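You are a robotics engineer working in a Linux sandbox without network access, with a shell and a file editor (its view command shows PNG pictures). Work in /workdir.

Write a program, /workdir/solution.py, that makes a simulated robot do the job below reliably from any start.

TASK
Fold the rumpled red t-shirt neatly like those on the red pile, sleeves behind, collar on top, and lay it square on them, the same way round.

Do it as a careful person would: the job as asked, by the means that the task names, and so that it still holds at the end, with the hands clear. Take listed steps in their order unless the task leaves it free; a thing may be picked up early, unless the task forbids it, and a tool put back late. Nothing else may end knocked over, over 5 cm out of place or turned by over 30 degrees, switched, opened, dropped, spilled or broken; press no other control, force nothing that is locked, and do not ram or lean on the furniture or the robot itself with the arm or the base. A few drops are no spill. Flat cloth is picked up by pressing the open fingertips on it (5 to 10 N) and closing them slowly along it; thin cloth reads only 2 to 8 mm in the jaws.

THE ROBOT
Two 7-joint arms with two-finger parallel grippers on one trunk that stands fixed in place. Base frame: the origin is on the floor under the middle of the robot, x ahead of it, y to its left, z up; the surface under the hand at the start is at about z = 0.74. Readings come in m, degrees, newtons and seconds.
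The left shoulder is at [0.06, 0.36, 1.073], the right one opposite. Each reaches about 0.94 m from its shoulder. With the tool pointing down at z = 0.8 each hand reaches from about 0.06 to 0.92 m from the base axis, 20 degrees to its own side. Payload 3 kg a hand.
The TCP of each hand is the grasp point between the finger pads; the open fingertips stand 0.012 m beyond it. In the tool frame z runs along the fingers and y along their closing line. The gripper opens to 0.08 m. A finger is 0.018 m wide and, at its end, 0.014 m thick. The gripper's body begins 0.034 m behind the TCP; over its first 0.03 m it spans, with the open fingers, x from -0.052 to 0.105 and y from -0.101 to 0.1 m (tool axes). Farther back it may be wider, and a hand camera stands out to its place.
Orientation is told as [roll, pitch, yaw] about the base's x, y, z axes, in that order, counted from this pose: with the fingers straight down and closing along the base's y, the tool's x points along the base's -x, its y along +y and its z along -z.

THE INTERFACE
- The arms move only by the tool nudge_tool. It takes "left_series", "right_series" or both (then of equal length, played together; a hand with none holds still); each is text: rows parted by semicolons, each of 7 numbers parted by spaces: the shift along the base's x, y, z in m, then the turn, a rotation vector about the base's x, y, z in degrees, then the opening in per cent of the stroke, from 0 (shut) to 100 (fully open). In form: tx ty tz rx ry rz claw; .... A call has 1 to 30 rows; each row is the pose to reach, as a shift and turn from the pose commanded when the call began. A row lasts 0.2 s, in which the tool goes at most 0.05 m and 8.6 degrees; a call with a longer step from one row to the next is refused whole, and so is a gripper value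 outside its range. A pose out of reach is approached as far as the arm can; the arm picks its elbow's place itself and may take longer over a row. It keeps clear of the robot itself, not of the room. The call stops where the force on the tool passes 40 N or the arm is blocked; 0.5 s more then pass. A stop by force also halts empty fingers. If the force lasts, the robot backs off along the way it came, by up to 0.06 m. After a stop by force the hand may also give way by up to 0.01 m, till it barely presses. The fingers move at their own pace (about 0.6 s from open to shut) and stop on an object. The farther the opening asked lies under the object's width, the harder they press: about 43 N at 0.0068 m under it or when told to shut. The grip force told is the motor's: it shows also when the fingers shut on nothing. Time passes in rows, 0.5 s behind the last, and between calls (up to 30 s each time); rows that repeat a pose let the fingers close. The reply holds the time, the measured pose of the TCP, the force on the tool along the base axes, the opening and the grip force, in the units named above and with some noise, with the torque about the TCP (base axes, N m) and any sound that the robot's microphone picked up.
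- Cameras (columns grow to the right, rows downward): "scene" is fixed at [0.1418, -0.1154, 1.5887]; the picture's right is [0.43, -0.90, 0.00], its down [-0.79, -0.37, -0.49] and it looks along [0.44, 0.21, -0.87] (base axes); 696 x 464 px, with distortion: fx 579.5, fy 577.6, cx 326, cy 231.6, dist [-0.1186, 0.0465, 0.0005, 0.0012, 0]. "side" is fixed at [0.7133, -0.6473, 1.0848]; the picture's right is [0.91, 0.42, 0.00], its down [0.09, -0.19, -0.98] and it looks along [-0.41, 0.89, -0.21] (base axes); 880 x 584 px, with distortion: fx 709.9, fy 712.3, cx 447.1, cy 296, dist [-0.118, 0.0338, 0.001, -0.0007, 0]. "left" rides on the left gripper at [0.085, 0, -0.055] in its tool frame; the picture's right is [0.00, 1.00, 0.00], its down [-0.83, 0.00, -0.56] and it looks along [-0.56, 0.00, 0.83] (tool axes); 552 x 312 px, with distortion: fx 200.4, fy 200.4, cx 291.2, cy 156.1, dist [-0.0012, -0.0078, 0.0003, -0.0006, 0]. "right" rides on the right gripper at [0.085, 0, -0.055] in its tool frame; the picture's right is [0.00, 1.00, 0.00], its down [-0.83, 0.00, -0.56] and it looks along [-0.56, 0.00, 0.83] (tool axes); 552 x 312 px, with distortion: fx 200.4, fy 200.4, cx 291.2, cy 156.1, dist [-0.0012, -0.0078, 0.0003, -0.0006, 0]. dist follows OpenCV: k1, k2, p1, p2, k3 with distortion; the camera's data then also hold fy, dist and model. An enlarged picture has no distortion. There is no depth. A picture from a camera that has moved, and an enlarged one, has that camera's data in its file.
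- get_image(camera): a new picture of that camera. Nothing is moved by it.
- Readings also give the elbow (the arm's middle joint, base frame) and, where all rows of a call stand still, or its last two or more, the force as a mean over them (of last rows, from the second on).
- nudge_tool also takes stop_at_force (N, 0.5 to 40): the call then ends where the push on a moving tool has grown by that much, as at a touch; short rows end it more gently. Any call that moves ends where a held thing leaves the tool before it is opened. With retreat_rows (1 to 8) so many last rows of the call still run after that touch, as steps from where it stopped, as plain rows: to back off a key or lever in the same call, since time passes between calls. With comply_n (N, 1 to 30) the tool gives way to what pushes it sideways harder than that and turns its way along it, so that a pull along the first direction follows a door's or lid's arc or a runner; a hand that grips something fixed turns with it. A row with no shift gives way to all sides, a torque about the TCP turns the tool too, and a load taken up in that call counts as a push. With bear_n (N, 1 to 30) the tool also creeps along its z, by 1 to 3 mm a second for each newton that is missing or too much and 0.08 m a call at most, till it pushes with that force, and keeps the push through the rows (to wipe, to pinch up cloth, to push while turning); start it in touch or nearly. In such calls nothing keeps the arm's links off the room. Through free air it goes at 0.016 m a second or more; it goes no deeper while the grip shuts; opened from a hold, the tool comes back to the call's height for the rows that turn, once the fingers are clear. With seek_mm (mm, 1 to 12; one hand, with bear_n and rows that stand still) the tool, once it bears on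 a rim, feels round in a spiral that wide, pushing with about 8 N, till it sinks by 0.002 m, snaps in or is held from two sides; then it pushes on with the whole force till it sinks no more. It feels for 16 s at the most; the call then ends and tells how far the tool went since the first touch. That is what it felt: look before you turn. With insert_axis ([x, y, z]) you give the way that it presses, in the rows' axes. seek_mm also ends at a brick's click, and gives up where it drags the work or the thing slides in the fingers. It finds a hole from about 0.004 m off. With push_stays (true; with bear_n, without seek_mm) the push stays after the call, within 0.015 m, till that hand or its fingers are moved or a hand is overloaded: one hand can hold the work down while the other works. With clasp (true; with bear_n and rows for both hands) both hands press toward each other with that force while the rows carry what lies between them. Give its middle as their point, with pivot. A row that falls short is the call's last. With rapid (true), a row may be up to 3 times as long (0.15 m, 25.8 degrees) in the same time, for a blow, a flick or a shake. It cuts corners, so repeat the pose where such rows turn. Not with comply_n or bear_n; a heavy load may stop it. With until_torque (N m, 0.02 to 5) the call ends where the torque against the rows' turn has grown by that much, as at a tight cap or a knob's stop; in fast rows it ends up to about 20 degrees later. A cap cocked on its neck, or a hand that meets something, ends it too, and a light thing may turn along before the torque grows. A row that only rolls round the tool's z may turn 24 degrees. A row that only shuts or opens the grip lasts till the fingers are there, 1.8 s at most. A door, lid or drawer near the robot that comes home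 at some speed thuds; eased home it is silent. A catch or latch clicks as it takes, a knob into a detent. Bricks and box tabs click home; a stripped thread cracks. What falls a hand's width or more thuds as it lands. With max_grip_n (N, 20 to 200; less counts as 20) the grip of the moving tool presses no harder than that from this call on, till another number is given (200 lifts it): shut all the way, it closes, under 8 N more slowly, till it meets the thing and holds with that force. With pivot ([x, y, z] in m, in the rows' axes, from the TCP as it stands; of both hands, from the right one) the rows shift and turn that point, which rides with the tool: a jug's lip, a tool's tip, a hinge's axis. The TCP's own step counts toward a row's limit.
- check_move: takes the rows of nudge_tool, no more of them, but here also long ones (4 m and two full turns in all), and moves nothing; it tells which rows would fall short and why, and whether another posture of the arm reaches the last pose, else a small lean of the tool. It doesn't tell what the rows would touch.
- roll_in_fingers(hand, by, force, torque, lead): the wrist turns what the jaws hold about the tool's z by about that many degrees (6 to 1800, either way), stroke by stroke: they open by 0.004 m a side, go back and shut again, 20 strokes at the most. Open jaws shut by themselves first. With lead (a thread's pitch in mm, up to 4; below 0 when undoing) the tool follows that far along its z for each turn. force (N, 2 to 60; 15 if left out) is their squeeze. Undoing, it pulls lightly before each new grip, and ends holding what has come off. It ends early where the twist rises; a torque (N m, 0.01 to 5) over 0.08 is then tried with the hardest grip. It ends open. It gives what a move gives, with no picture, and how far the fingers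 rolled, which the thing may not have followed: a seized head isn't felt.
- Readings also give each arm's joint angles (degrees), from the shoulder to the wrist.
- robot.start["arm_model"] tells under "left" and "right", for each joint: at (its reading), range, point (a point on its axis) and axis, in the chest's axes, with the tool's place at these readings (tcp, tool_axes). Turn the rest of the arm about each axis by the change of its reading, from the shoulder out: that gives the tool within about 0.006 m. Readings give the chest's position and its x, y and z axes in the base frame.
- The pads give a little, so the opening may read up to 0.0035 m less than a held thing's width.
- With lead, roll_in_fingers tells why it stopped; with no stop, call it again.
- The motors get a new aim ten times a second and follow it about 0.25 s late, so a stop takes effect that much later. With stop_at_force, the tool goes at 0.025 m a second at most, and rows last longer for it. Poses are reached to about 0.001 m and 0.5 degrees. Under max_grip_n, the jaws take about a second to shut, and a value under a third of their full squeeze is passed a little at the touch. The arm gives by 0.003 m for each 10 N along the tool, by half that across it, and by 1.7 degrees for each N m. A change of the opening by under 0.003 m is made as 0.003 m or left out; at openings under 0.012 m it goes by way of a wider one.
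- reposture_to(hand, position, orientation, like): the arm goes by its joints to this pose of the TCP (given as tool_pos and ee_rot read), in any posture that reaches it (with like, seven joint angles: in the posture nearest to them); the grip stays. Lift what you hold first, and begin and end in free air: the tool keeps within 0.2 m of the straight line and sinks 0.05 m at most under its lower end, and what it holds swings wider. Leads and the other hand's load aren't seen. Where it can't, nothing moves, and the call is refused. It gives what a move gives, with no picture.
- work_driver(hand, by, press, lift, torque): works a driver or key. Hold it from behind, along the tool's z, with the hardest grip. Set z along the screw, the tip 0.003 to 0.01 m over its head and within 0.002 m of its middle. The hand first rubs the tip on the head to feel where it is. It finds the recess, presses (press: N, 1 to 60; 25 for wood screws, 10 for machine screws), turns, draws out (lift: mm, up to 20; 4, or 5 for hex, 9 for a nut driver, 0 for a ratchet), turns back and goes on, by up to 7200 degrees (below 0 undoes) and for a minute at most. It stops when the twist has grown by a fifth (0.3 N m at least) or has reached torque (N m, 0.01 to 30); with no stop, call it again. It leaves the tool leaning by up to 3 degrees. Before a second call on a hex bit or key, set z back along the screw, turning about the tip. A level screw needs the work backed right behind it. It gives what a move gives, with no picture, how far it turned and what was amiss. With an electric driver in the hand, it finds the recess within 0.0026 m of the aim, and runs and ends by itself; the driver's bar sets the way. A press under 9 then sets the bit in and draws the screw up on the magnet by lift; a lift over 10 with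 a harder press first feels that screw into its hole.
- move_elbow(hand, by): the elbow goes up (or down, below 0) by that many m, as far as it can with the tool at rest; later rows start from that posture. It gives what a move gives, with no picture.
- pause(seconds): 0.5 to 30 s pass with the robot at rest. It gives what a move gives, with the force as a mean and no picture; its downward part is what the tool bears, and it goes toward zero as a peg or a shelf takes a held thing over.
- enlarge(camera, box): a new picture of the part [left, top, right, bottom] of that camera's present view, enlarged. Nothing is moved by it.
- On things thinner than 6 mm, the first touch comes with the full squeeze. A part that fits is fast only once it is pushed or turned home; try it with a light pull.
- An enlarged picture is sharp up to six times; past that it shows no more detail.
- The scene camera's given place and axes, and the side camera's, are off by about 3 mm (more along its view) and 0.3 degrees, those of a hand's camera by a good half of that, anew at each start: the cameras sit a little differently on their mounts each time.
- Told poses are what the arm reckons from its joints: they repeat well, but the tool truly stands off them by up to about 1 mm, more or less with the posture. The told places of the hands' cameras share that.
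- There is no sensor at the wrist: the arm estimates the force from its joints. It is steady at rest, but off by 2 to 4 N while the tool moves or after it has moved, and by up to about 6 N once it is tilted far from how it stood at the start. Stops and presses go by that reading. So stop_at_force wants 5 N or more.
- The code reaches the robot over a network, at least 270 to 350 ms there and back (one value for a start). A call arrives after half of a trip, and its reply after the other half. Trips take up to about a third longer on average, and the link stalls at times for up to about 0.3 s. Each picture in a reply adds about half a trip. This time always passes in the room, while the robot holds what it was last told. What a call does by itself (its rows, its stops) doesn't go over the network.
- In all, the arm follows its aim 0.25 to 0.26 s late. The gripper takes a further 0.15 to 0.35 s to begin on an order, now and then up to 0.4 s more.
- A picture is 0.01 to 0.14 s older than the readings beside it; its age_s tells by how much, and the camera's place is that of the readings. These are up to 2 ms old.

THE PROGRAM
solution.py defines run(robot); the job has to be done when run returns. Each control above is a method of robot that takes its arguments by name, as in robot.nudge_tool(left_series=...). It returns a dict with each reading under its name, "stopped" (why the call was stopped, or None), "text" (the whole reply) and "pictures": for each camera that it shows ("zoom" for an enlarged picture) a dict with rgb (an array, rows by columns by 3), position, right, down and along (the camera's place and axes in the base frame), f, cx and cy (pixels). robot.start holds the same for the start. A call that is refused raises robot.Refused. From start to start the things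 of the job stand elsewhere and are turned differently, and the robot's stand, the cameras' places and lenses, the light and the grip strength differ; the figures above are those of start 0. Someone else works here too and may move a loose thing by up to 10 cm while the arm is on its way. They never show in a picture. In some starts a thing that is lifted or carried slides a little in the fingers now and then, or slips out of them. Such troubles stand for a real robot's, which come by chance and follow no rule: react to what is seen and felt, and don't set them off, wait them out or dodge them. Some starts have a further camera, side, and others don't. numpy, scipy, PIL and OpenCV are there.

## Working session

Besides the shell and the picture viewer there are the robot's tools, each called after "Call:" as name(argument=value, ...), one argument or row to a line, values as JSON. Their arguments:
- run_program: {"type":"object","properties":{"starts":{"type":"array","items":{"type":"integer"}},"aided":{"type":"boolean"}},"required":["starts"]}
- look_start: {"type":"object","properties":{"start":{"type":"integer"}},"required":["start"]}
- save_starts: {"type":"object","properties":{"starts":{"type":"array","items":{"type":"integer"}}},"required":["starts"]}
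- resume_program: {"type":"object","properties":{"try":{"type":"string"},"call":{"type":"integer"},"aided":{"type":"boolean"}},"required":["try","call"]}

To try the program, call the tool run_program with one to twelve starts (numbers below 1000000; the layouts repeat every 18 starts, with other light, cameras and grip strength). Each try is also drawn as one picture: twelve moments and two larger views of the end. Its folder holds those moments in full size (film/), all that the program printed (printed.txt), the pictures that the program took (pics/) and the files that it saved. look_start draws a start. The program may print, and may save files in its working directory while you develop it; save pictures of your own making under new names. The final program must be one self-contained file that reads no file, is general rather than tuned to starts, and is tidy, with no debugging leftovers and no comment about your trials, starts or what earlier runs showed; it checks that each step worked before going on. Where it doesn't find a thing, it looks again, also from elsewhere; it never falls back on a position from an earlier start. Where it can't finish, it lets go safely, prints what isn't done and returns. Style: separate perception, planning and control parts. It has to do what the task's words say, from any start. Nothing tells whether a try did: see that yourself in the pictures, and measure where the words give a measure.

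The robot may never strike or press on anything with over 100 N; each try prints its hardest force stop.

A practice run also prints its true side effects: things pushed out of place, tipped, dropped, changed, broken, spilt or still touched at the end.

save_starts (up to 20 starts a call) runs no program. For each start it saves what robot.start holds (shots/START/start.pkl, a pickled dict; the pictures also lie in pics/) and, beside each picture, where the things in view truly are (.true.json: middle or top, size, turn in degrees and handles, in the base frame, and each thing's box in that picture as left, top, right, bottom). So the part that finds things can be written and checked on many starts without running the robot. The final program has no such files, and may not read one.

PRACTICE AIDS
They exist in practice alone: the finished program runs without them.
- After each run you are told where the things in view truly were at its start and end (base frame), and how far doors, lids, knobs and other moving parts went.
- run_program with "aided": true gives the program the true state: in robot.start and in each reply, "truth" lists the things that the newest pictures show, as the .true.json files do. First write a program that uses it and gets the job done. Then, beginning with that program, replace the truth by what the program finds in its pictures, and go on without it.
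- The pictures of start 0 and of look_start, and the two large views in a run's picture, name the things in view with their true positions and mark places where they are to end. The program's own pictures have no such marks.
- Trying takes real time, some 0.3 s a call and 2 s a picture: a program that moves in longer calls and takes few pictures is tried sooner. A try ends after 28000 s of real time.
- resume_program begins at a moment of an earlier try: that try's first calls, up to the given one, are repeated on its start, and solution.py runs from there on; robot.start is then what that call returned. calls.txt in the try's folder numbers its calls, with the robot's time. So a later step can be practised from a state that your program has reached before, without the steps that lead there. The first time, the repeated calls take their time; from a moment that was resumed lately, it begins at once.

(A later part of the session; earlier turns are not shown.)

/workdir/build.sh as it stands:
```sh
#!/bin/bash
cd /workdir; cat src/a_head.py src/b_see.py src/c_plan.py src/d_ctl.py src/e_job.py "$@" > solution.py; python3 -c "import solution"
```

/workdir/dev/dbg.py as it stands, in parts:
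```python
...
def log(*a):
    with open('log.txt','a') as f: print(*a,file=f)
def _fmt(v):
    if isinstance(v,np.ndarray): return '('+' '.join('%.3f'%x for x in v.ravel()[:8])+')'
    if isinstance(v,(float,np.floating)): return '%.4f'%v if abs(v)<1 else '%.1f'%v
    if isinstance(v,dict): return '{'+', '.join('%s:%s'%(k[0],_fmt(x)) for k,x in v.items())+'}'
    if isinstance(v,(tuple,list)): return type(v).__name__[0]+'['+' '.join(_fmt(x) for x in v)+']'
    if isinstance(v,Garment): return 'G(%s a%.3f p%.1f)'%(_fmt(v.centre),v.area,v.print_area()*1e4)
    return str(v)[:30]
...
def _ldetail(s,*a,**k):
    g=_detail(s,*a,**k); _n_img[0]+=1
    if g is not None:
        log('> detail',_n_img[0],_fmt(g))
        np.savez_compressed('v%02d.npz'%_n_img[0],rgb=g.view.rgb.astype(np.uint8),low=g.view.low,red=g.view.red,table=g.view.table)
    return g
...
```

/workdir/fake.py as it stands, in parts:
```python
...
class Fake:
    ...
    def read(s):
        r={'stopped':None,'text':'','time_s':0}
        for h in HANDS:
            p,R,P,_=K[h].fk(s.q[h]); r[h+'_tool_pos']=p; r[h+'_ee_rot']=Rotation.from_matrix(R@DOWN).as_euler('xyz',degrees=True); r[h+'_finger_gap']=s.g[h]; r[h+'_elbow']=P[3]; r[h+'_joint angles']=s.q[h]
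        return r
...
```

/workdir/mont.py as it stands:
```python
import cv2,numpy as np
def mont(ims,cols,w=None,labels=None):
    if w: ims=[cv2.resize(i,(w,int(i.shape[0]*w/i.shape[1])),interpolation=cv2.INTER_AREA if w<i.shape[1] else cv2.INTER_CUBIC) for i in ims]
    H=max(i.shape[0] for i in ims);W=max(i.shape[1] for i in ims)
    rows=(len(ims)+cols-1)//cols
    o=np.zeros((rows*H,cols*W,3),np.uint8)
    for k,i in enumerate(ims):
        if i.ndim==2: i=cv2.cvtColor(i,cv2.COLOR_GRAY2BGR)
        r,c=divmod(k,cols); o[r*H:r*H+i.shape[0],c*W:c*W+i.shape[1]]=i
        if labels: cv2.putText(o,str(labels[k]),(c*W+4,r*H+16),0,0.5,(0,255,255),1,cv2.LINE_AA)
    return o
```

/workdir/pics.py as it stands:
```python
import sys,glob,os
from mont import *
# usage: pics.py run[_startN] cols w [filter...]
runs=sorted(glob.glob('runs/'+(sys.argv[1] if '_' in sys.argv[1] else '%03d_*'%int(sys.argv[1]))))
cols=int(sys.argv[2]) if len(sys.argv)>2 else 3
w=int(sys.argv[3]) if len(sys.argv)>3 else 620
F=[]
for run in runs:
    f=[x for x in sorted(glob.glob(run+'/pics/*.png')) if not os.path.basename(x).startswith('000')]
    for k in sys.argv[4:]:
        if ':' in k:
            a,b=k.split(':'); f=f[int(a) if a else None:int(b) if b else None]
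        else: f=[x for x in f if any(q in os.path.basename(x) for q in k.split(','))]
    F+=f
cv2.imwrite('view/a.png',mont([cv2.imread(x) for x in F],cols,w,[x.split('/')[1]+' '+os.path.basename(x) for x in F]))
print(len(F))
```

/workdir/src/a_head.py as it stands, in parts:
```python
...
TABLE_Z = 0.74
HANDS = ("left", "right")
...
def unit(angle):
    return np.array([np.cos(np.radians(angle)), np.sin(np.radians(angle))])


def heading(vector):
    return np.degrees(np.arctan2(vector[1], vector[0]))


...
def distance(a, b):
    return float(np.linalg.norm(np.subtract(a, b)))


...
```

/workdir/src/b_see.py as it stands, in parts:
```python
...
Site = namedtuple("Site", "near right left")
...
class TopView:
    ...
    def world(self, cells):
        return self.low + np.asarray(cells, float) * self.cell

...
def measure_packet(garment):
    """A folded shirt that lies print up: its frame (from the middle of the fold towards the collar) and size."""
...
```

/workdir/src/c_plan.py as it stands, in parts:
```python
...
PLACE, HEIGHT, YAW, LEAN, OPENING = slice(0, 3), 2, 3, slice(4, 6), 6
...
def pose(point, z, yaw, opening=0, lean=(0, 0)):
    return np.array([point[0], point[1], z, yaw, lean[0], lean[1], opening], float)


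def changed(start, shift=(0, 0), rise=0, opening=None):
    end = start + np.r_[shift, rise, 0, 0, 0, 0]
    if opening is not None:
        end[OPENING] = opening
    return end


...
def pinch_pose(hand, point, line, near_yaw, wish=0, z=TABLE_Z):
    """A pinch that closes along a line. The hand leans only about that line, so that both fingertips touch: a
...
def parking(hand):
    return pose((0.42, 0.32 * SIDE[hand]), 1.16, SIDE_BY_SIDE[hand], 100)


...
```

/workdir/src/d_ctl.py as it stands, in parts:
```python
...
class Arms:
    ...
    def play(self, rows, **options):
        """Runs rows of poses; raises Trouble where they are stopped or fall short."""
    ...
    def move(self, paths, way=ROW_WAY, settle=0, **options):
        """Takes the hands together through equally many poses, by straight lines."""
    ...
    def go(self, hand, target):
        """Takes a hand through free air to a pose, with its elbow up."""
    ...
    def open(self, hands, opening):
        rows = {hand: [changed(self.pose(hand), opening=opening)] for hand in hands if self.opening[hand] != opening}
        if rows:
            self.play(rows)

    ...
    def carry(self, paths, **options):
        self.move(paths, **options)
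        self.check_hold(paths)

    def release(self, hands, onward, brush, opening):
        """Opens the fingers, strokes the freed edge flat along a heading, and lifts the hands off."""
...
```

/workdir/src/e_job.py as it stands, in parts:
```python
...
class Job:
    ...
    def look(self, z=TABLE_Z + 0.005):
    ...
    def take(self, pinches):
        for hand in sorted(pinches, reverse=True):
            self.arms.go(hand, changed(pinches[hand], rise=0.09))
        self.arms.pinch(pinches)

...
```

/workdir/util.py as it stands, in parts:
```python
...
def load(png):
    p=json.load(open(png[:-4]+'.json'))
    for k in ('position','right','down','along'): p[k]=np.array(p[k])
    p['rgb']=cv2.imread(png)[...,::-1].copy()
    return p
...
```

View /workdir/view/a.png

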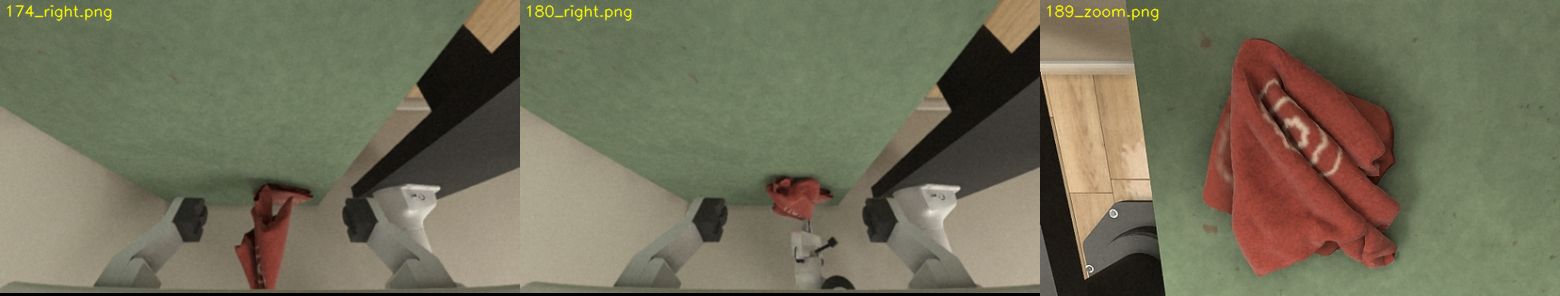

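```bash
cd /workdir && cat > dev/x22.py <<'E'

def setup(robot):
    job=Job(robot); arms=job.arms; arms.yaw['left']=3; arms.yaw['right']=90; job.pile_at=np.array([0.49,0.354]); job.site=Site(0.31,-0.4,0.24); job.shirt_at=np.array([0.55,-0.1]); return job,arms
def show(job,tag):
    job.shirt_at=np.array([0.55,-0.1]); pk=measure_packet(job.look(TABLE_Z+0.012)); print(tag,_fmt(pk)); return pk
def grab(job,pk):
    pin=pinch_pose('left',pk.frame.world((0.014,pk.width/2-0.014)),pk.frame.angle+138,0,z=TABLE_Z+0.008); job.take({'left':pin})
def turn(job,axis,phi,by,h,ell=0.17):
    arms=job.arms; p0=arms.pose('left'); sg=np.sign(by)
    pivot=p0[:2]-ell*unit(axis)+sg*ell/np.tan(np.radians(phi))*unit(axis+90); r=distance(pivot,p0[:2]); b=heading(p0[:2]-pivot)
    arms.carry({'left':[pose(pivot+r*unit(b+t),TABLE_Z+h,p0[YAW]+t) for t in np.linspace(0,by,9)]},way=0.02)
    arms.release(['left'],axis+by,0,30)
def run(robot):
    job,arms=setup(robot); arms.opening['left']=0
    turn(job,93,60,70,0.03); pk=show(job,'ccw60')
    for by,F in ((-45,4),(-30,2)):
        c=pk.frame.world((0.09,0)); t=pose(c,TABLE_Z+0.04,-40,100)
        arms.go('right',parking('right')); arms.go('left',changed(t,rise=0.06)); arms.open(['left'],100); arms.move({'left':[t]})
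        arms.play({'left':[arms.pose('left')]*4},bear_n=F); p=arms.pose('left'); e=changed(p,(0.05,0)); e[YAW]+=by
        arms.move({'left':[e]},way=0.01,bear_n=F); arms.move({'left':[changed(arms.pose('left'),rise=0.08)]}); pk=show(job,'press')
    grab(job,pk); turn(job,pk.frame.angle+138,85,60,0.025); show(job,'ccw85')
E
./build.sh dev/dbg.py dev/x22.py
```

```text
(no output)
```

Call:
resume_program(
  try="020_start5",
  call=128,
  aided=true,
)

```text
start 5: the program ran to its end; ended at 356 s after 43 calls; force stops 0; side effects: none; picture: runs/025_start5/film.png
truly, at the start (base frame, m): red t-shirt middle [0.579, 0.05, 0.756], its own corners (two of the hem, then the upper outer ends) [[0.513, -0.01, 0.742], [0.697, -0.051, 0.752], [0.663, 0.048, 0.749], [0.585, 0.162, 0.741]], the middle of its top edge [0.669, 0.019, 0.747], 36% lying open; folded red t-shirt middle [0.489, 0.354, 0.77], turned -112.0 degrees; folded red t-shirt middle [0.492, 0.356, 0.75], turned -115.0 degrees; red clamp bar middle [0.522, -0.447, 0.758], turned 0.0 degrees; bar rest middle [0.522, -0.475, 0.746], turned -90.0 degrees; cork strip middle [0.522, -0.503, 0.755], turned 0.0 degrees
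truly, at the end (base frame, m): red t-shirt middle [0.502, -0.089, 0.751], its own corners (two of the hem, then the upper outer ends) [[0.461, -0.001, 0.751], [0.574, -0.008, 0.751], [0.519, -0.079, 0.745], [0.493, -0.079, 0.75]], the middle of its top edge [0.484, -0.003, 0.75], 30% lying open; folded red t-shirt middle [0.489, 0.354, 0.77], turned -112.0 degrees; folded red t-shirt middle [0.492, 0.356, 0.75], turned -115.0 degrees
ccw60 P[F[(0.411 -0.090) 35.1] 0.1853 0.1957 0.0095]
press P[F[(0.420 -0.076) 30.2] 0.1868 0.1988 0.0097]
press P[F[(0.419 -0.076) 29.8] 0.1885 0.1989 0.0100]
ccw85 P[F[(0.507 -0.174) 90.0] 0.1883 0.1939 0.0119]
```

```bash
cd /workdir && python3 vv.py 5 1.0 020_start5:10 025_start5; grep -A1 '^\[run' runs/025_start5/log.txt | cut -c1-90; grep measure runs/020_start5/log.txt
```

```text
(309, 1492, 3)
[run/<module>] t=306.4 real=69 
    l 0.483 -0.039 0.780 | -40 0 -0 | F -0 2 1 | gap 80.1 | el 0.23 0.18 1.29 | q 49 34 -5
[run/<module>] t=308.1 real=75 
    l 0.484 -0.038 0.773 | -40 0 -0 | F 1 0 1 | gap 80.1 | el 0.23 0.18 1.29 | q 49 35 -5 
[run/<module>] t=310.1 real=89 
    l 0.533 -0.039 0.765 | -85 0 0 | F 1 1 1 | gap 80.1 | el 0.27 0.20 1.26 | q 36 40 4 11
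[run/<module>] t=311.3 real=96 
    l 0.534 -0.038 0.845 | -85 0 0 | F -1 0 -0 | gap 80.1 | el 0.24 0.22 1.30 | q 35 30 5 
--
[run/<module>] t=324.7 real=111 
    l 0.497 -0.030 0.780 | -40 0 0 | F -1 0 0 | gap 80.1 | el 0.25 0.20 1.29 | q 41 34 1 1
[run/<module>] t=326.3 real=114 
    l 0.498 -0.030 0.777 | -40 0 0 | F -2 2 0 | gap 80.1 | el 0.25 0.20 1.29 | q 41 35 1 1
[run/<module>] t=328.3 real=122 
    l 0.547 -0.030 0.772 | -70 0 0 | F -1 2 0 | gap 80.1 | el 0.28 0.21 1.26 | q 32 40 7 1
[run/<module>] t=329.6 real=128 
    l 0.548 -0.030 0.852 | -70 0 -0 | F -0 0 -1 | gap 80.1 | el 0.25 0.23 1.30 | q 30 30 9
> measure_packet P[F[(0.403 0.393) -23.0] 0.1884 0.1689 0.0019]
> measure_packet P[F[(0.530 -0.045) -44.8] 0.1846 0.1925 0.0039]
> measure_packet P[F[(0.403 0.393) -22.8] 0.1886 0.1689 0.0015]
> measure_packet P[F[(0.387 0.401) -16.5] 0.2073 0.1965 0.0039]
```

View /workdir/view/a.png

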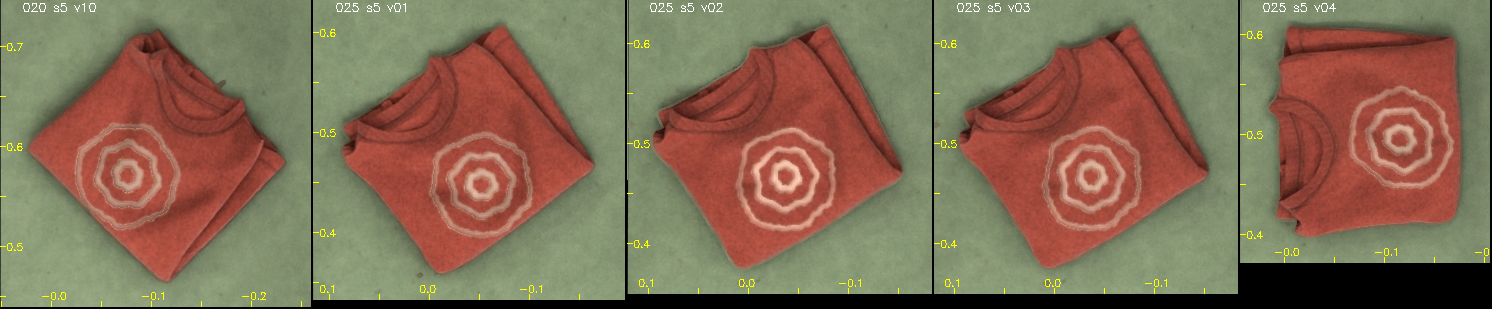

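```bash
cd /workdir && cat > ov.py <<'E'
# ov.py: overlay planned pinches on the top view that preceded them: ov.py plan_name size 'run_start' ...
import sys,re,glob,numpy as np,cv2
name=sys.argv[1]; R=float(sys.argv[2]); tiles=[]
for pat in sys.argv[3:]:
  for d in sorted(glob.glob('runs/'+pat)):
    L=open(d+'/log.txt').read().split('\n'); v=None
    for i,l in enumerate(L):
        if l.startswith('> detail'): v=int(l.split()[2])
        if l.startswith('> '+name):
            P=[np.array([float(x) for x in m.split()]) for m in re.findall(r'[lr]:\(([^)]*)\)',l)[:2]]
            gaps=[]
            for j in range(i,len(L)):
                if L[j].startswith('[pinch') and not any('gap 33' in x for x in L[j+1:j+2]): gaps=[re.search(r'gap (\S+)',x).group(1)+' z'+x.split()[3][2:] for x in L[j+1:j+3] if 'gap' in x]; break
            z=np.load(d+'/v%02d.npz'%v); rgb=z['rgb'].astype(np.float32); low=z['low']; rgb=np.clip(rgb*(200/np.percentile(rgb[...,0],90)),0,255).astype(np.uint8)
            c=np.mean([p[:2] for p in P],axis=0); S=2000; n=int(2*R*S)
            px=lambda p:(int((c[1]+R-p[1])*S),int((c[0]+R-p[0])*S))
            xx,yy=np.meshgrid(c[1]+R-np.arange(n)/S,c[0]+R-np.arange(n)/S)
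            im=cv2.remap(rgb,((xx-low[1])*1000).astype(np.float32),((yy-low[0])*1000).astype(np.float32),cv2.INTER_CUBIC)
            for p in P:
                a=np.radians(p[3]); u=np.array([np.cos(a),np.sin(a)]); w=np.array([-u[1],u[0]]); o=p[6]*0.0004
                for s in(1,-1): cv2.polylines(im,[np.array([px(p[:2]+u*k+s*w*m) for k,m in((-.009,o),(.009,o),(.009,o+.014),(-.009,o+.014))])],True,(0,255,255),1)
            cv2.putText(im,d[5:]+' '+' '.join(gaps),(3,12),0,.42,(255,255,255)); tiles.append(im)
C=max(1,1900//tiles[0].shape[1]); tiles+=[tiles[0]*0]*(-len(tiles)%C if len(tiles)>C else 0)
cv2.imwrite('view/a.png',np.vstack([np.hstack(tiles[i:i+C]) for i in range(0,len(tiles),C)])[...,::-1])
E
python3 ov.py plan_half_fold 0.105 '020_*'; for s in 2 8 6; do grep -A22 plan_half runs/020_start$s/log.txt | grep -A2 'fold\]\|\[fold' | cut -c1-140; done
```

```text
[fold] t=172.8 real=634 
    l 0.668 -0.123 0.765 | -138 -0 -0 | F 1 0 3 | gap 2.5 | el 0.32 0.16 1.11 | q 37 68 3 55 -3 57 -98
    r 0.534 -0.235 0.764 | 42 11 10 | F 0 1 4 | gap 3.0 | el 0.29 -0.36 1.31 | q -6 29 17 144 1 -4 -34
[release/fold] t=179.9 real=690 
    l 0.676 -0.130 0.853 | -138 -0 0 | F 1 -2 -0 | gap 11.5 | el 0.31 0.17 1.15 | q 37 62 3 54 -3 65 -98
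    r 0.540 -0.243 0.853 | 42 11 10 | F 1 2 -1 | gap 11.0 | el 0.21 -0.36 1.36 | q -17 14 29 147 5 9 -37
[fold] t=177.7 real=658 
    l 0.632 -0.126 0.765 | -139 -8 -6 | F -0 -2 2 | gap 2.0 | el 0.31 0.17 1.15 | q 37 62 3 66 9 54 -106
    r 0.507 -0.239 0.766 | 41 11 10 | F -0 -2 2 | gap 3.1 | el 0.28 -0.35 1.32 | q -5 28 23 146 36 -7 -62
[release/fold] t=180.3 real=682 
    l 0.639 -0.133 0.853 | -139 -8 -6 | F 1 -3 1 | gap 12.0 | el 0.30 0.17 1.19 | q 38 55 1 65 10 62 -105
    r 0.512 -0.246 0.854 | 41 11 10 | F -1 -1 1 | gap 12.1 | el 0.19 -0.33 1.37 | q 2 9 15 150 30 8 -54
[fold] t=176.9 real=712 
    l 0.662 -0.064 0.764 | -135 -7 -7 | F 1 -1 1 | gap 2.6 | el 0.30 0.16 1.16 | q 42 60 -13 72 26 54 -116
    r 0.544 -0.192 0.764 | 46 10 11 | F 0 0 1 | gap 3.0 | el 0.29 -0.35 1.30 | q -3 31 16 140 -15 -2 -21
[release/fold] t=179.6 real=733 
    l 0.670 -0.071 0.853 | -135 -7 -7 | F 1 -3 -0 | gap 11.8 | el 0.29 0.17 1.20 | q 44 53 -16 71 25 62 -114
    r 0.551 -0.200 0.853 | 46 10 11 | F 1 -0 -0 | gap 11.8 | el 0.23 -0.37 1.35 | q -19 18 34 142 -8 10 -26
```

View /workdir/view/a.png

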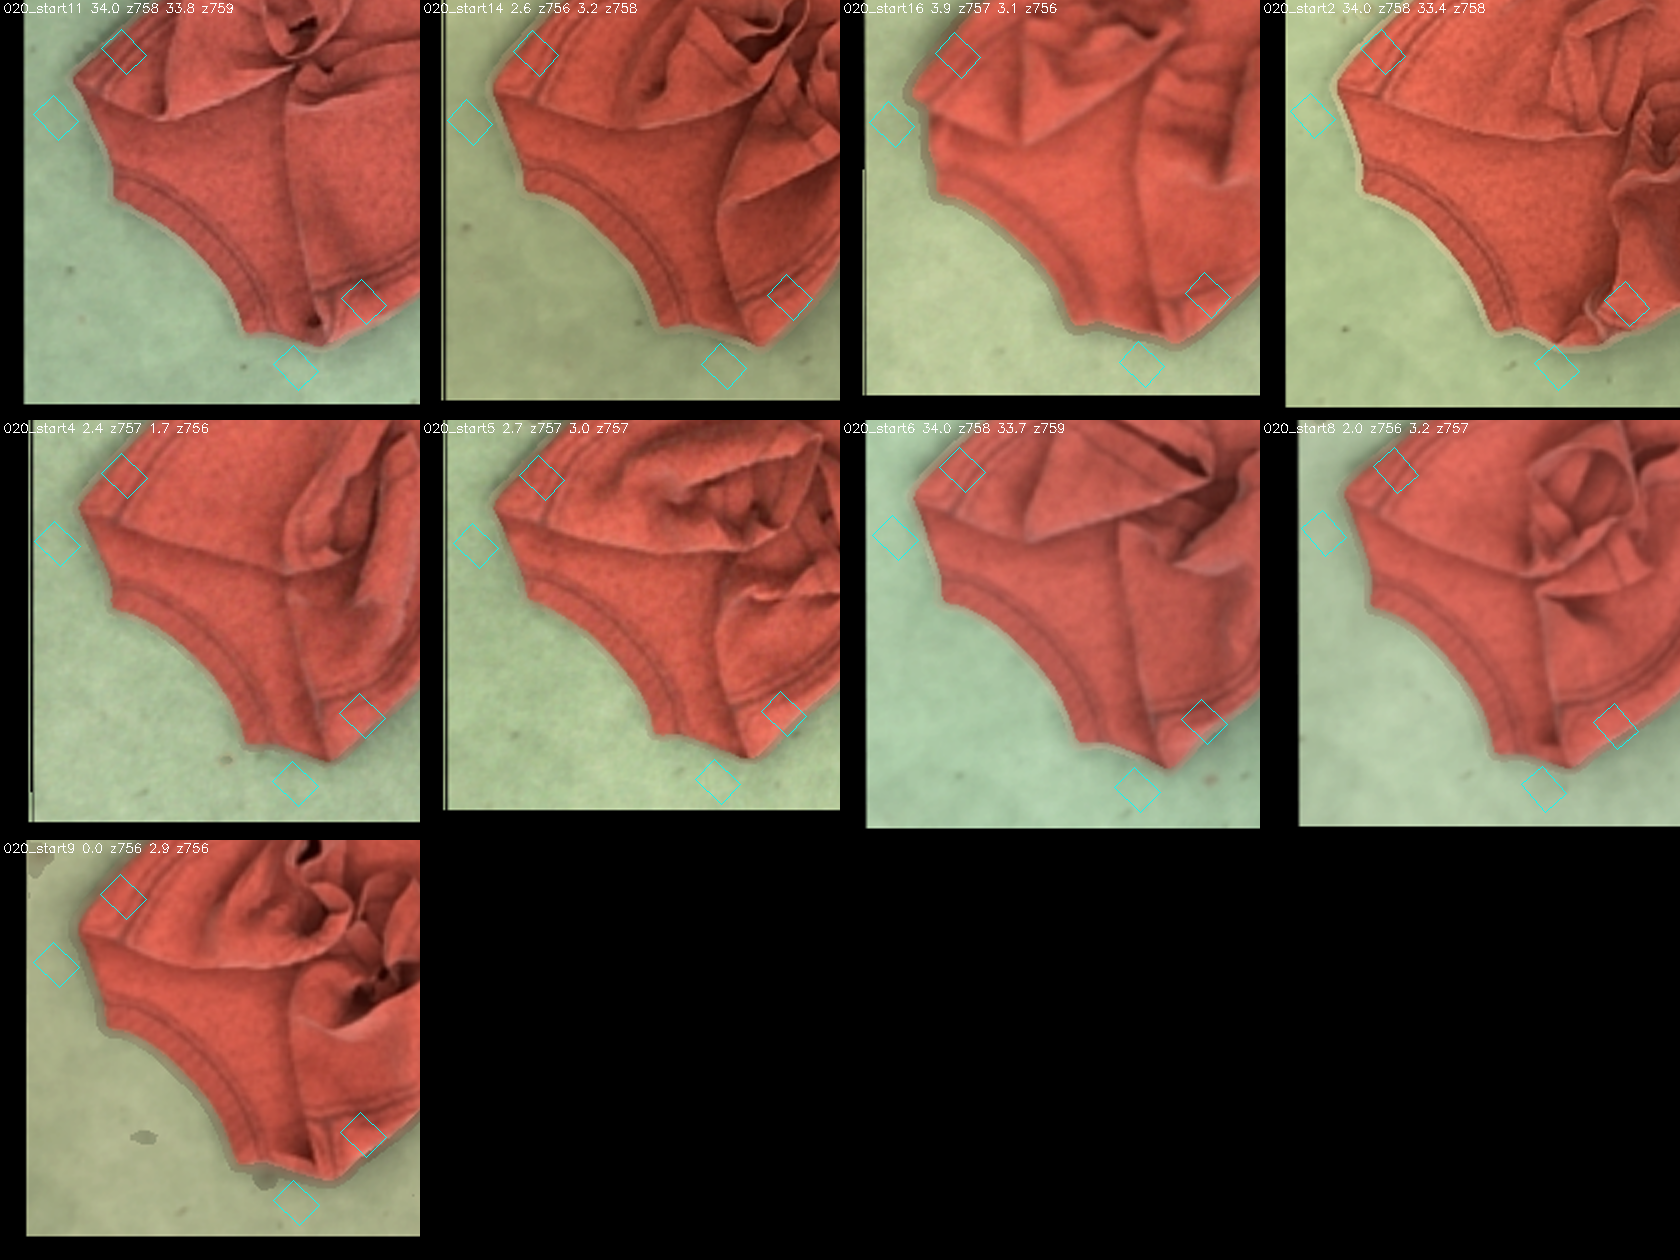

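```bash
cd /workdir && python3 vv.py 4 1.6 '020_start2:8' '020_start8:8' '020_start6:8' '020_start4:9' '020_start11:10' '020_start16:8' '020_start14:8' 020_start5:10; for s in 2 8; do grep -A32 plan_half runs/020_start$s/log.txt | tail -20 | cut -c1-140; done; grep -h measure_packet runs/020_*/log.txt
```

```text
(991, 2000, 3)
    r 0.362 -0.041 0.757 | 42 11 10 | F -0 0 8 | gap 4.8 | el 0.19 -0.18 1.31 | q 64 30 -25 149 -44 -17 46
[fold] t=172.8 real=634 
    l 0.668 -0.123 0.765 | -138 -0 -0 | F 1 0 3 | gap 2.5 | el 0.32 0.16 1.11 | q 37 68 3 55 -3 57 -98
    r 0.534 -0.235 0.764 | 42 11 10 | F 0 1 4 | gap 3.0 | el 0.29 -0.36 1.31 | q -6 29 17 144 1 -4 -34
[release/fold] t=179.9 real=690 
    l 0.676 -0.130 0.853 | -138 -0 0 | F 1 -2 -0 | gap 11.5 | el 0.31 0.17 1.15 | q 37 62 3 54 -3 65 -98
    r 0.540 -0.243 0.853 | 42 11 10 | F 1 2 -1 | gap 11.0 | el 0.21 -0.36 1.36 | q -17 14 29 147 5 9 -37
[go] t=183.8 real=713 
    l 0.419 0.321 1.160 | -90 0 0 | F 1 1 -0 | gap 11.5 | el -0.06 0.38 1.38 | q 7 -36 -1 140 -0 76 -83
[go] t=186.8 real=734 
    r 0.592 -0.165 1.195 | 90 0 -15 | F -1 1 1 | gap 11.0 | el 0.15 -0.31 1.38 | q 45 5 -21 94 -12 88 -65
[open/aim] t=188.7 real=737 
    r 0.592 -0.165 1.195 | 90 0 -15 | F -0 1 1 | gap 80.0 | el 0.15 -0.31 1.38 | q 45 5 -21 94 -12 88 -65
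> detail 8 G((0.595 -0.158) a0.036 p18.2)
> measure_packet P[F[(0.528 -0.100) -43.9] 0.2107 0.2174 0.0036]
[go] t=193.2 real=744 
    r 0.420 -0.320 1.160 | 90 0 0 | F -1 0 -1 | gap 80.0 | el -0.06 -0.38 1.38 | q 7 -36 -0 140 -0 76 -84
[go] t=195.4 real=746 
    l 0.611 0.230 1.115 | -90 -0 15 | F 1 -1 1 | gap 11.5 | el 0.16 0.32 1.38 | q 32 4 -15 107 -14 74 -68
[open/aim] t=197.4 real=747 
    r 0.303 -0.004 0.757 | 41 12 10 | F 0 -4 6 | gap 3.2 | el 0.12 -0.13 1.30 | q 88 34 -41 146 -63 -20 78
[fold] t=177.7 real=658 
    l 0.632 -0.126 0.765 | -139 -8 -6 | F -0 -2 2 | gap 2.0 | el 0.31 0.17 1.15 | q 37 62 3 66 9 54 -106
    r 0.507 -0.239 0.766 | 41 11 10 | F -0 -2 2 | gap 3.1 | el 0.28 -0.35 1.32 | q -5 28 23 146 36 -7 -62
[release/fold] t=180.3 real=682 
    l 0.639 -0.133 0.853 | -139 -8 -6 | F 1 -3 1 | gap 12.0 | el 0.30 0.17 1.19 | q 38 55 1 65 10 62 -105
    r 0.512 -0.246 0.854 | 41 11 10 | F -1 -1 1 | gap 12.1 | el 0.19 -0.33 1.37 | q 2 9 15 150 30 8 -54
[go] t=184.0 real=705 
    l 0.420 0.320 1.160 | -90 -0 -0 | F 2 -0 1 | gap 12.0 | el -0.06 0.38 1.38 | q 7 -36 -1 140 -0 76 -83
[go] t=186.9 real=721 
    r 0.533 -0.142 1.196 | 90 0 -15 | F 1 -1 -0 | gap 12.1 | el 0.12 -0.32 1.39 | q 10 -3 19 103 -12 87 -59
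[open/aim] t=189.0 real=722 
    r 0.534 -0.142 1.195 | 90 -0 -15 | F 1 -1 -0 | gap 79.6 | el 0.12 -0.32 1.39 | q 10 -3 19 103 -12 87 -59
> detail 8 G((0.535 -0.148) a0.033 p21.3)
> measure_packet P[F[(0.477 -0.081) -49.5] 0.1880 0.1859 0.0025]
[go] t=193.7 real=730 
    r 0.421 -0.319 1.160 | 90 0 -0 | F 1 -1 0 | gap 79.6 | el -0.06 -0.38 1.38 | q 7 -36 -1 139 -0 76 -83
[go] t=195.3 real=731 
    l 0.466 0.233 1.114 | -90 -0 15 | F 0 0 1 | gap 12.0 | el 0.04 0.38 1.40 | q 25 -20 -2 133 -15 74 -61
[open/aim] t=197.0 real=733 
> measure_packet P[F[(0.512 0.267) 0.5098] 0.1875 0.1678 0.0031]
> measure_packet P[F[(0.394 0.381) -11.0] 0.1894 0.1705 0.0013]
> measure_packet P[F[(0.500 -0.022) -45.0] 0.1860 0.1858 0.0070]
> measure_packet P[F[(0.393 0.381) -10.9] 0.1898 0.1703 0.0013]
> measure_packet P[F[(0.363 0.327) 7.2] 0.1885 0.1691 0.0019]
> measure_packet P[F[(0.533 -0.032) -41.9] 0.1912 0.1909 0.0059]
> measure_packet P[F[(0.363 0.328) 6.9] 0.1880 0.1687 0.0016]
> measure_packet P[F[(0.356 0.355) 3.4] 0.1911 0.2149 0.0044]
> measure_packet P[F[(0.370 0.196) 10.3] 0.1873 0.1683 0.0013]
> measure_packet P[F[(0.486 -0.108) -41.1] 0.1880 0.1899 0.0049]
> measure_packet P[F[(0.370 0.196) 10.4] 0.1881 0.1677 0.0015]
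> measure_packet P[F[(0.372 0.198) 9.4] 0.2085 0.1602 0.0068]
> measure_packet P[F[(0.430 0.335) -20.8] 0.1877 0.1686 0.0016]
> measure_packet P[F[(0.522 0.321) -24.3] 0.1879 0.1687 0.0018]
> measure_packet P[F[(0.528 -0.100) -43.9] 0.2107 0.2174 0.0036]
> measure_packet P[F[(0.522 0.321) -24.3] 0.1878 0.1683 0.0021]
> measure_packet P[F[(0.431 0.399) -37.8] 0.1885 0.1697 0.0014]
> measure_packet P[F[(0.496 -0.045) -45.0] 0.1795 0.1934 0.0029]
> measure_packet P[F[(0.430 0.400) -37.6] 0.1900 0.1682 0.0022]
> measure_packet P[F[(0.403 0.393) -23.0] 0.1884 0.1689 0.0019]
> measure_packet P[F[(0.530 -0.045) -44.8] 0.1846 0.1925 0.0039]
> measure_packet P[F[(0.403 0.393) -22.8] 0.1886 0.1689 0.0015]
> measure_packet P[F[(0.387 0.401) -16.5] 0.2073 0.1965 0.0039]
> measure_packet P[F[(0.470 0.305) 30.9] 0.1891 0.1698 0.0015]
> measure_packet None
> measure_packet P[F[(0.686 0.370) 15.4] 0.1897 0.1700 0.0017]
> measure_packet P[F[(0.375 0.265) 10.3] 0.1873 0.1687 0.0013]
> measure_packet P[F[(0.477 -0.081) -49.5] 0.1880 0.1859 0.0025]
> measure_packet P[F[(0.375 0.265) 10.2] 0.1876 0.1685 0.0012]
> measure_packet P[F[(0.571 0.383) 29.1] 0.1896 0.1700 0.0017]
```

View /workdir/view/a.png

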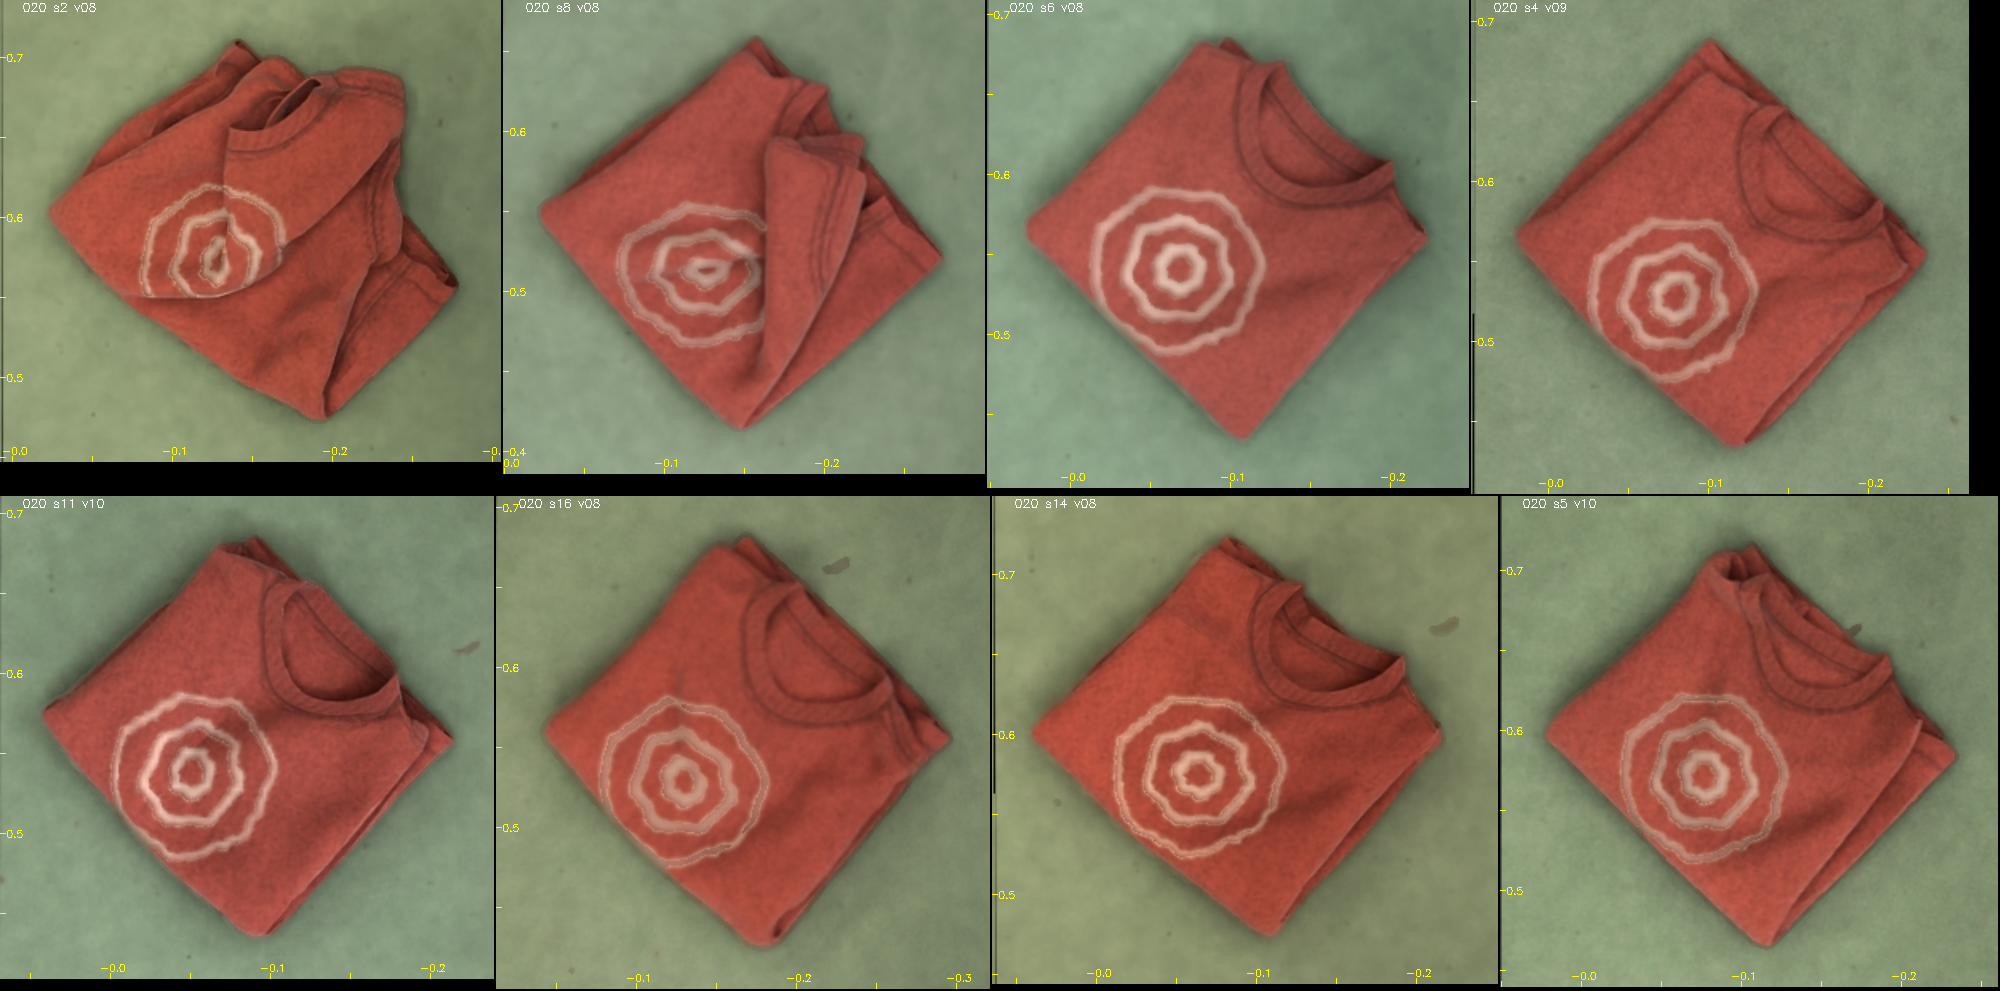

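```bash
cd /workdir && grep -n '17[0-9]\.[0-9] s\|180\.' runs/020_start8/calls.txt; cat > dev/x23.py <<'E'

def run(robot):
    job=Job(robot); arms=job.arms; arms.yaw={'left':-139,'right':41}
    def snap(): arms.robot.enlarge(camera='right',box=[170,130,420,312])
    snap(); arms.open(HANDS,15); snap()
    for sh,rise in ((0.01,0),(0,0.02),(0,0.03),(0,0.04)):
        arms.move({h:[changed(arms.pose(h),sh*unit(-45),rise)] for h in HANDS},way=0.02); snap()
    arms.open(HANDS,50); snap(); arms.robot.pause(seconds=1); snap()
E
./build.sh dev/dbg.py dev/x23.py
```

```text
79:79 171.1 s nudge_tool
80:80 173.0 s nudge_tool
81:81 177.7 s nudge_tool
82:82 180.3 s nudge_tool
```

Call:
resume_program(
  try="020_start8",
  call=81,
)

```text
start 8: the program ran to its end; ended at 193 s after 15 calls; force stops 0; side effects: none; picture: runs/026_start8/film.png
truly, at the start (base frame, m): red t-shirt middle [0.543, 0.038, 0.756], its own corners (two of the hem, then the upper outer ends) [[0.457, 0.015, 0.742], [0.601, -0.107, 0.752], [0.617, -0.003, 0.749], [0.601, 0.134, 0.741]], the middle of its top edge [0.608, -0.031, 0.747], 37% lying open; folded red t-shirt middle [0.467, 0.285, 0.77], turned -79.0 degrees; folded red t-shirt middle [0.472, 0.295, 0.75], turned -82.0 degrees; red clamp bar middle [0.472, -0.447, 0.758], turned 0.0 degrees; bar rest middle [0.472, -0.475, 0.746], turned -90.0 degrees; cork strip middle [0.472, -0.503, 0.755], turned 0.0 degrees
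truly, at the end (base frame, m): red t-shirt middle [0.53, -0.151, 0.753], its own corners (two of the hem, then the upper outer ends) [[0.615, -0.184, 0.754], [0.551, -0.245, 0.751], [0.517, -0.178, 0.745], [0.565, -0.137, 0.752]], the middle of its top edge [0.589, -0.225, 0.746], 30% lying open; red clamp bar middle [0.472, -0.447, 0.758], turned 0.0 degrees; bar rest middle [0.472, -0.475, 0.746], turned -90.0 degrees; cork strip middle [0.472, -0.503, 0.755], turned 0.0 degrees; rake brush paddle middle [0.42, -0.68, 0.764], turned -90.0 degrees
```

```bash
cd /workdir; python3 pics.py 026_start8 4 480 zoom -8:
```

```text
8
```

View /workdir/view/a.png

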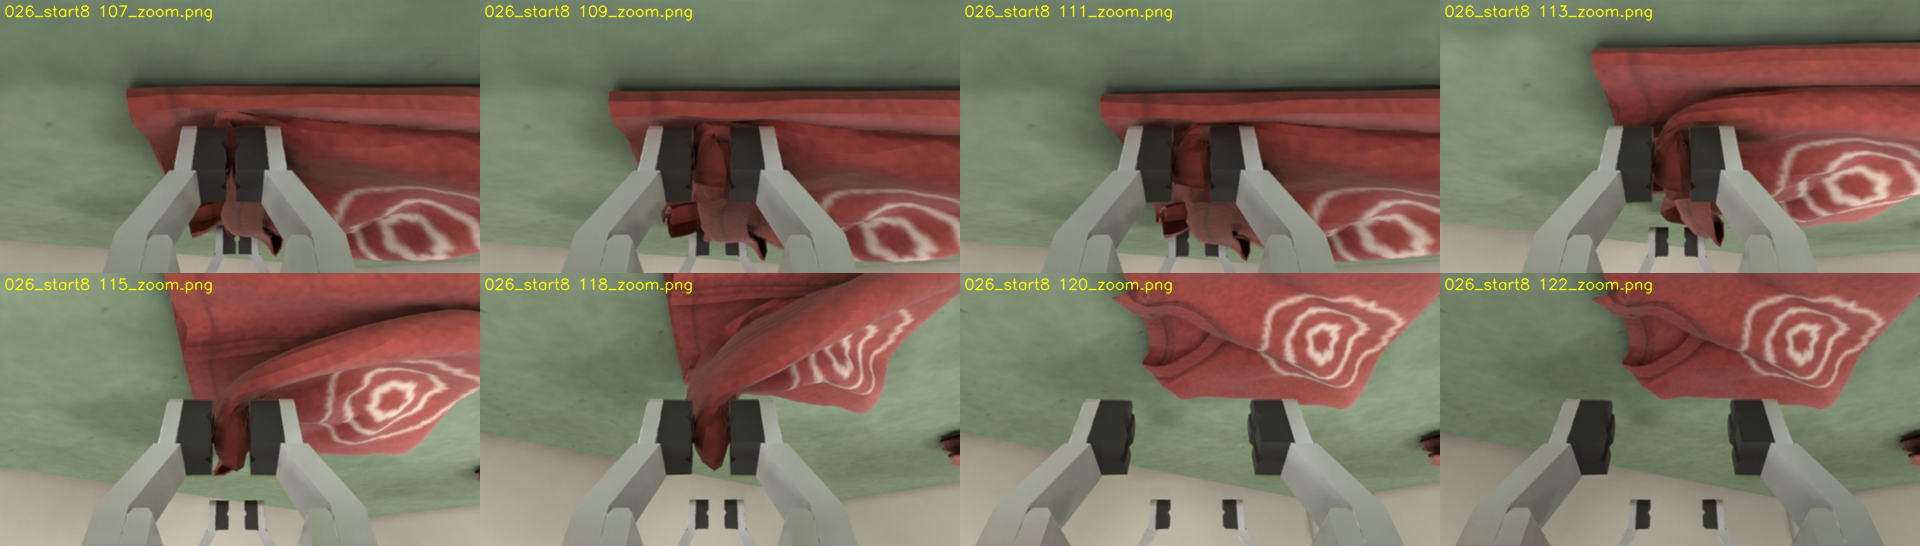

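```bash
cd /workdir && python3 vv.py 4 0.95 '020_start6:4-7' '020_start14:4-7' 020_start11:6-9
```

```text
(1437, 1814, 3)
```

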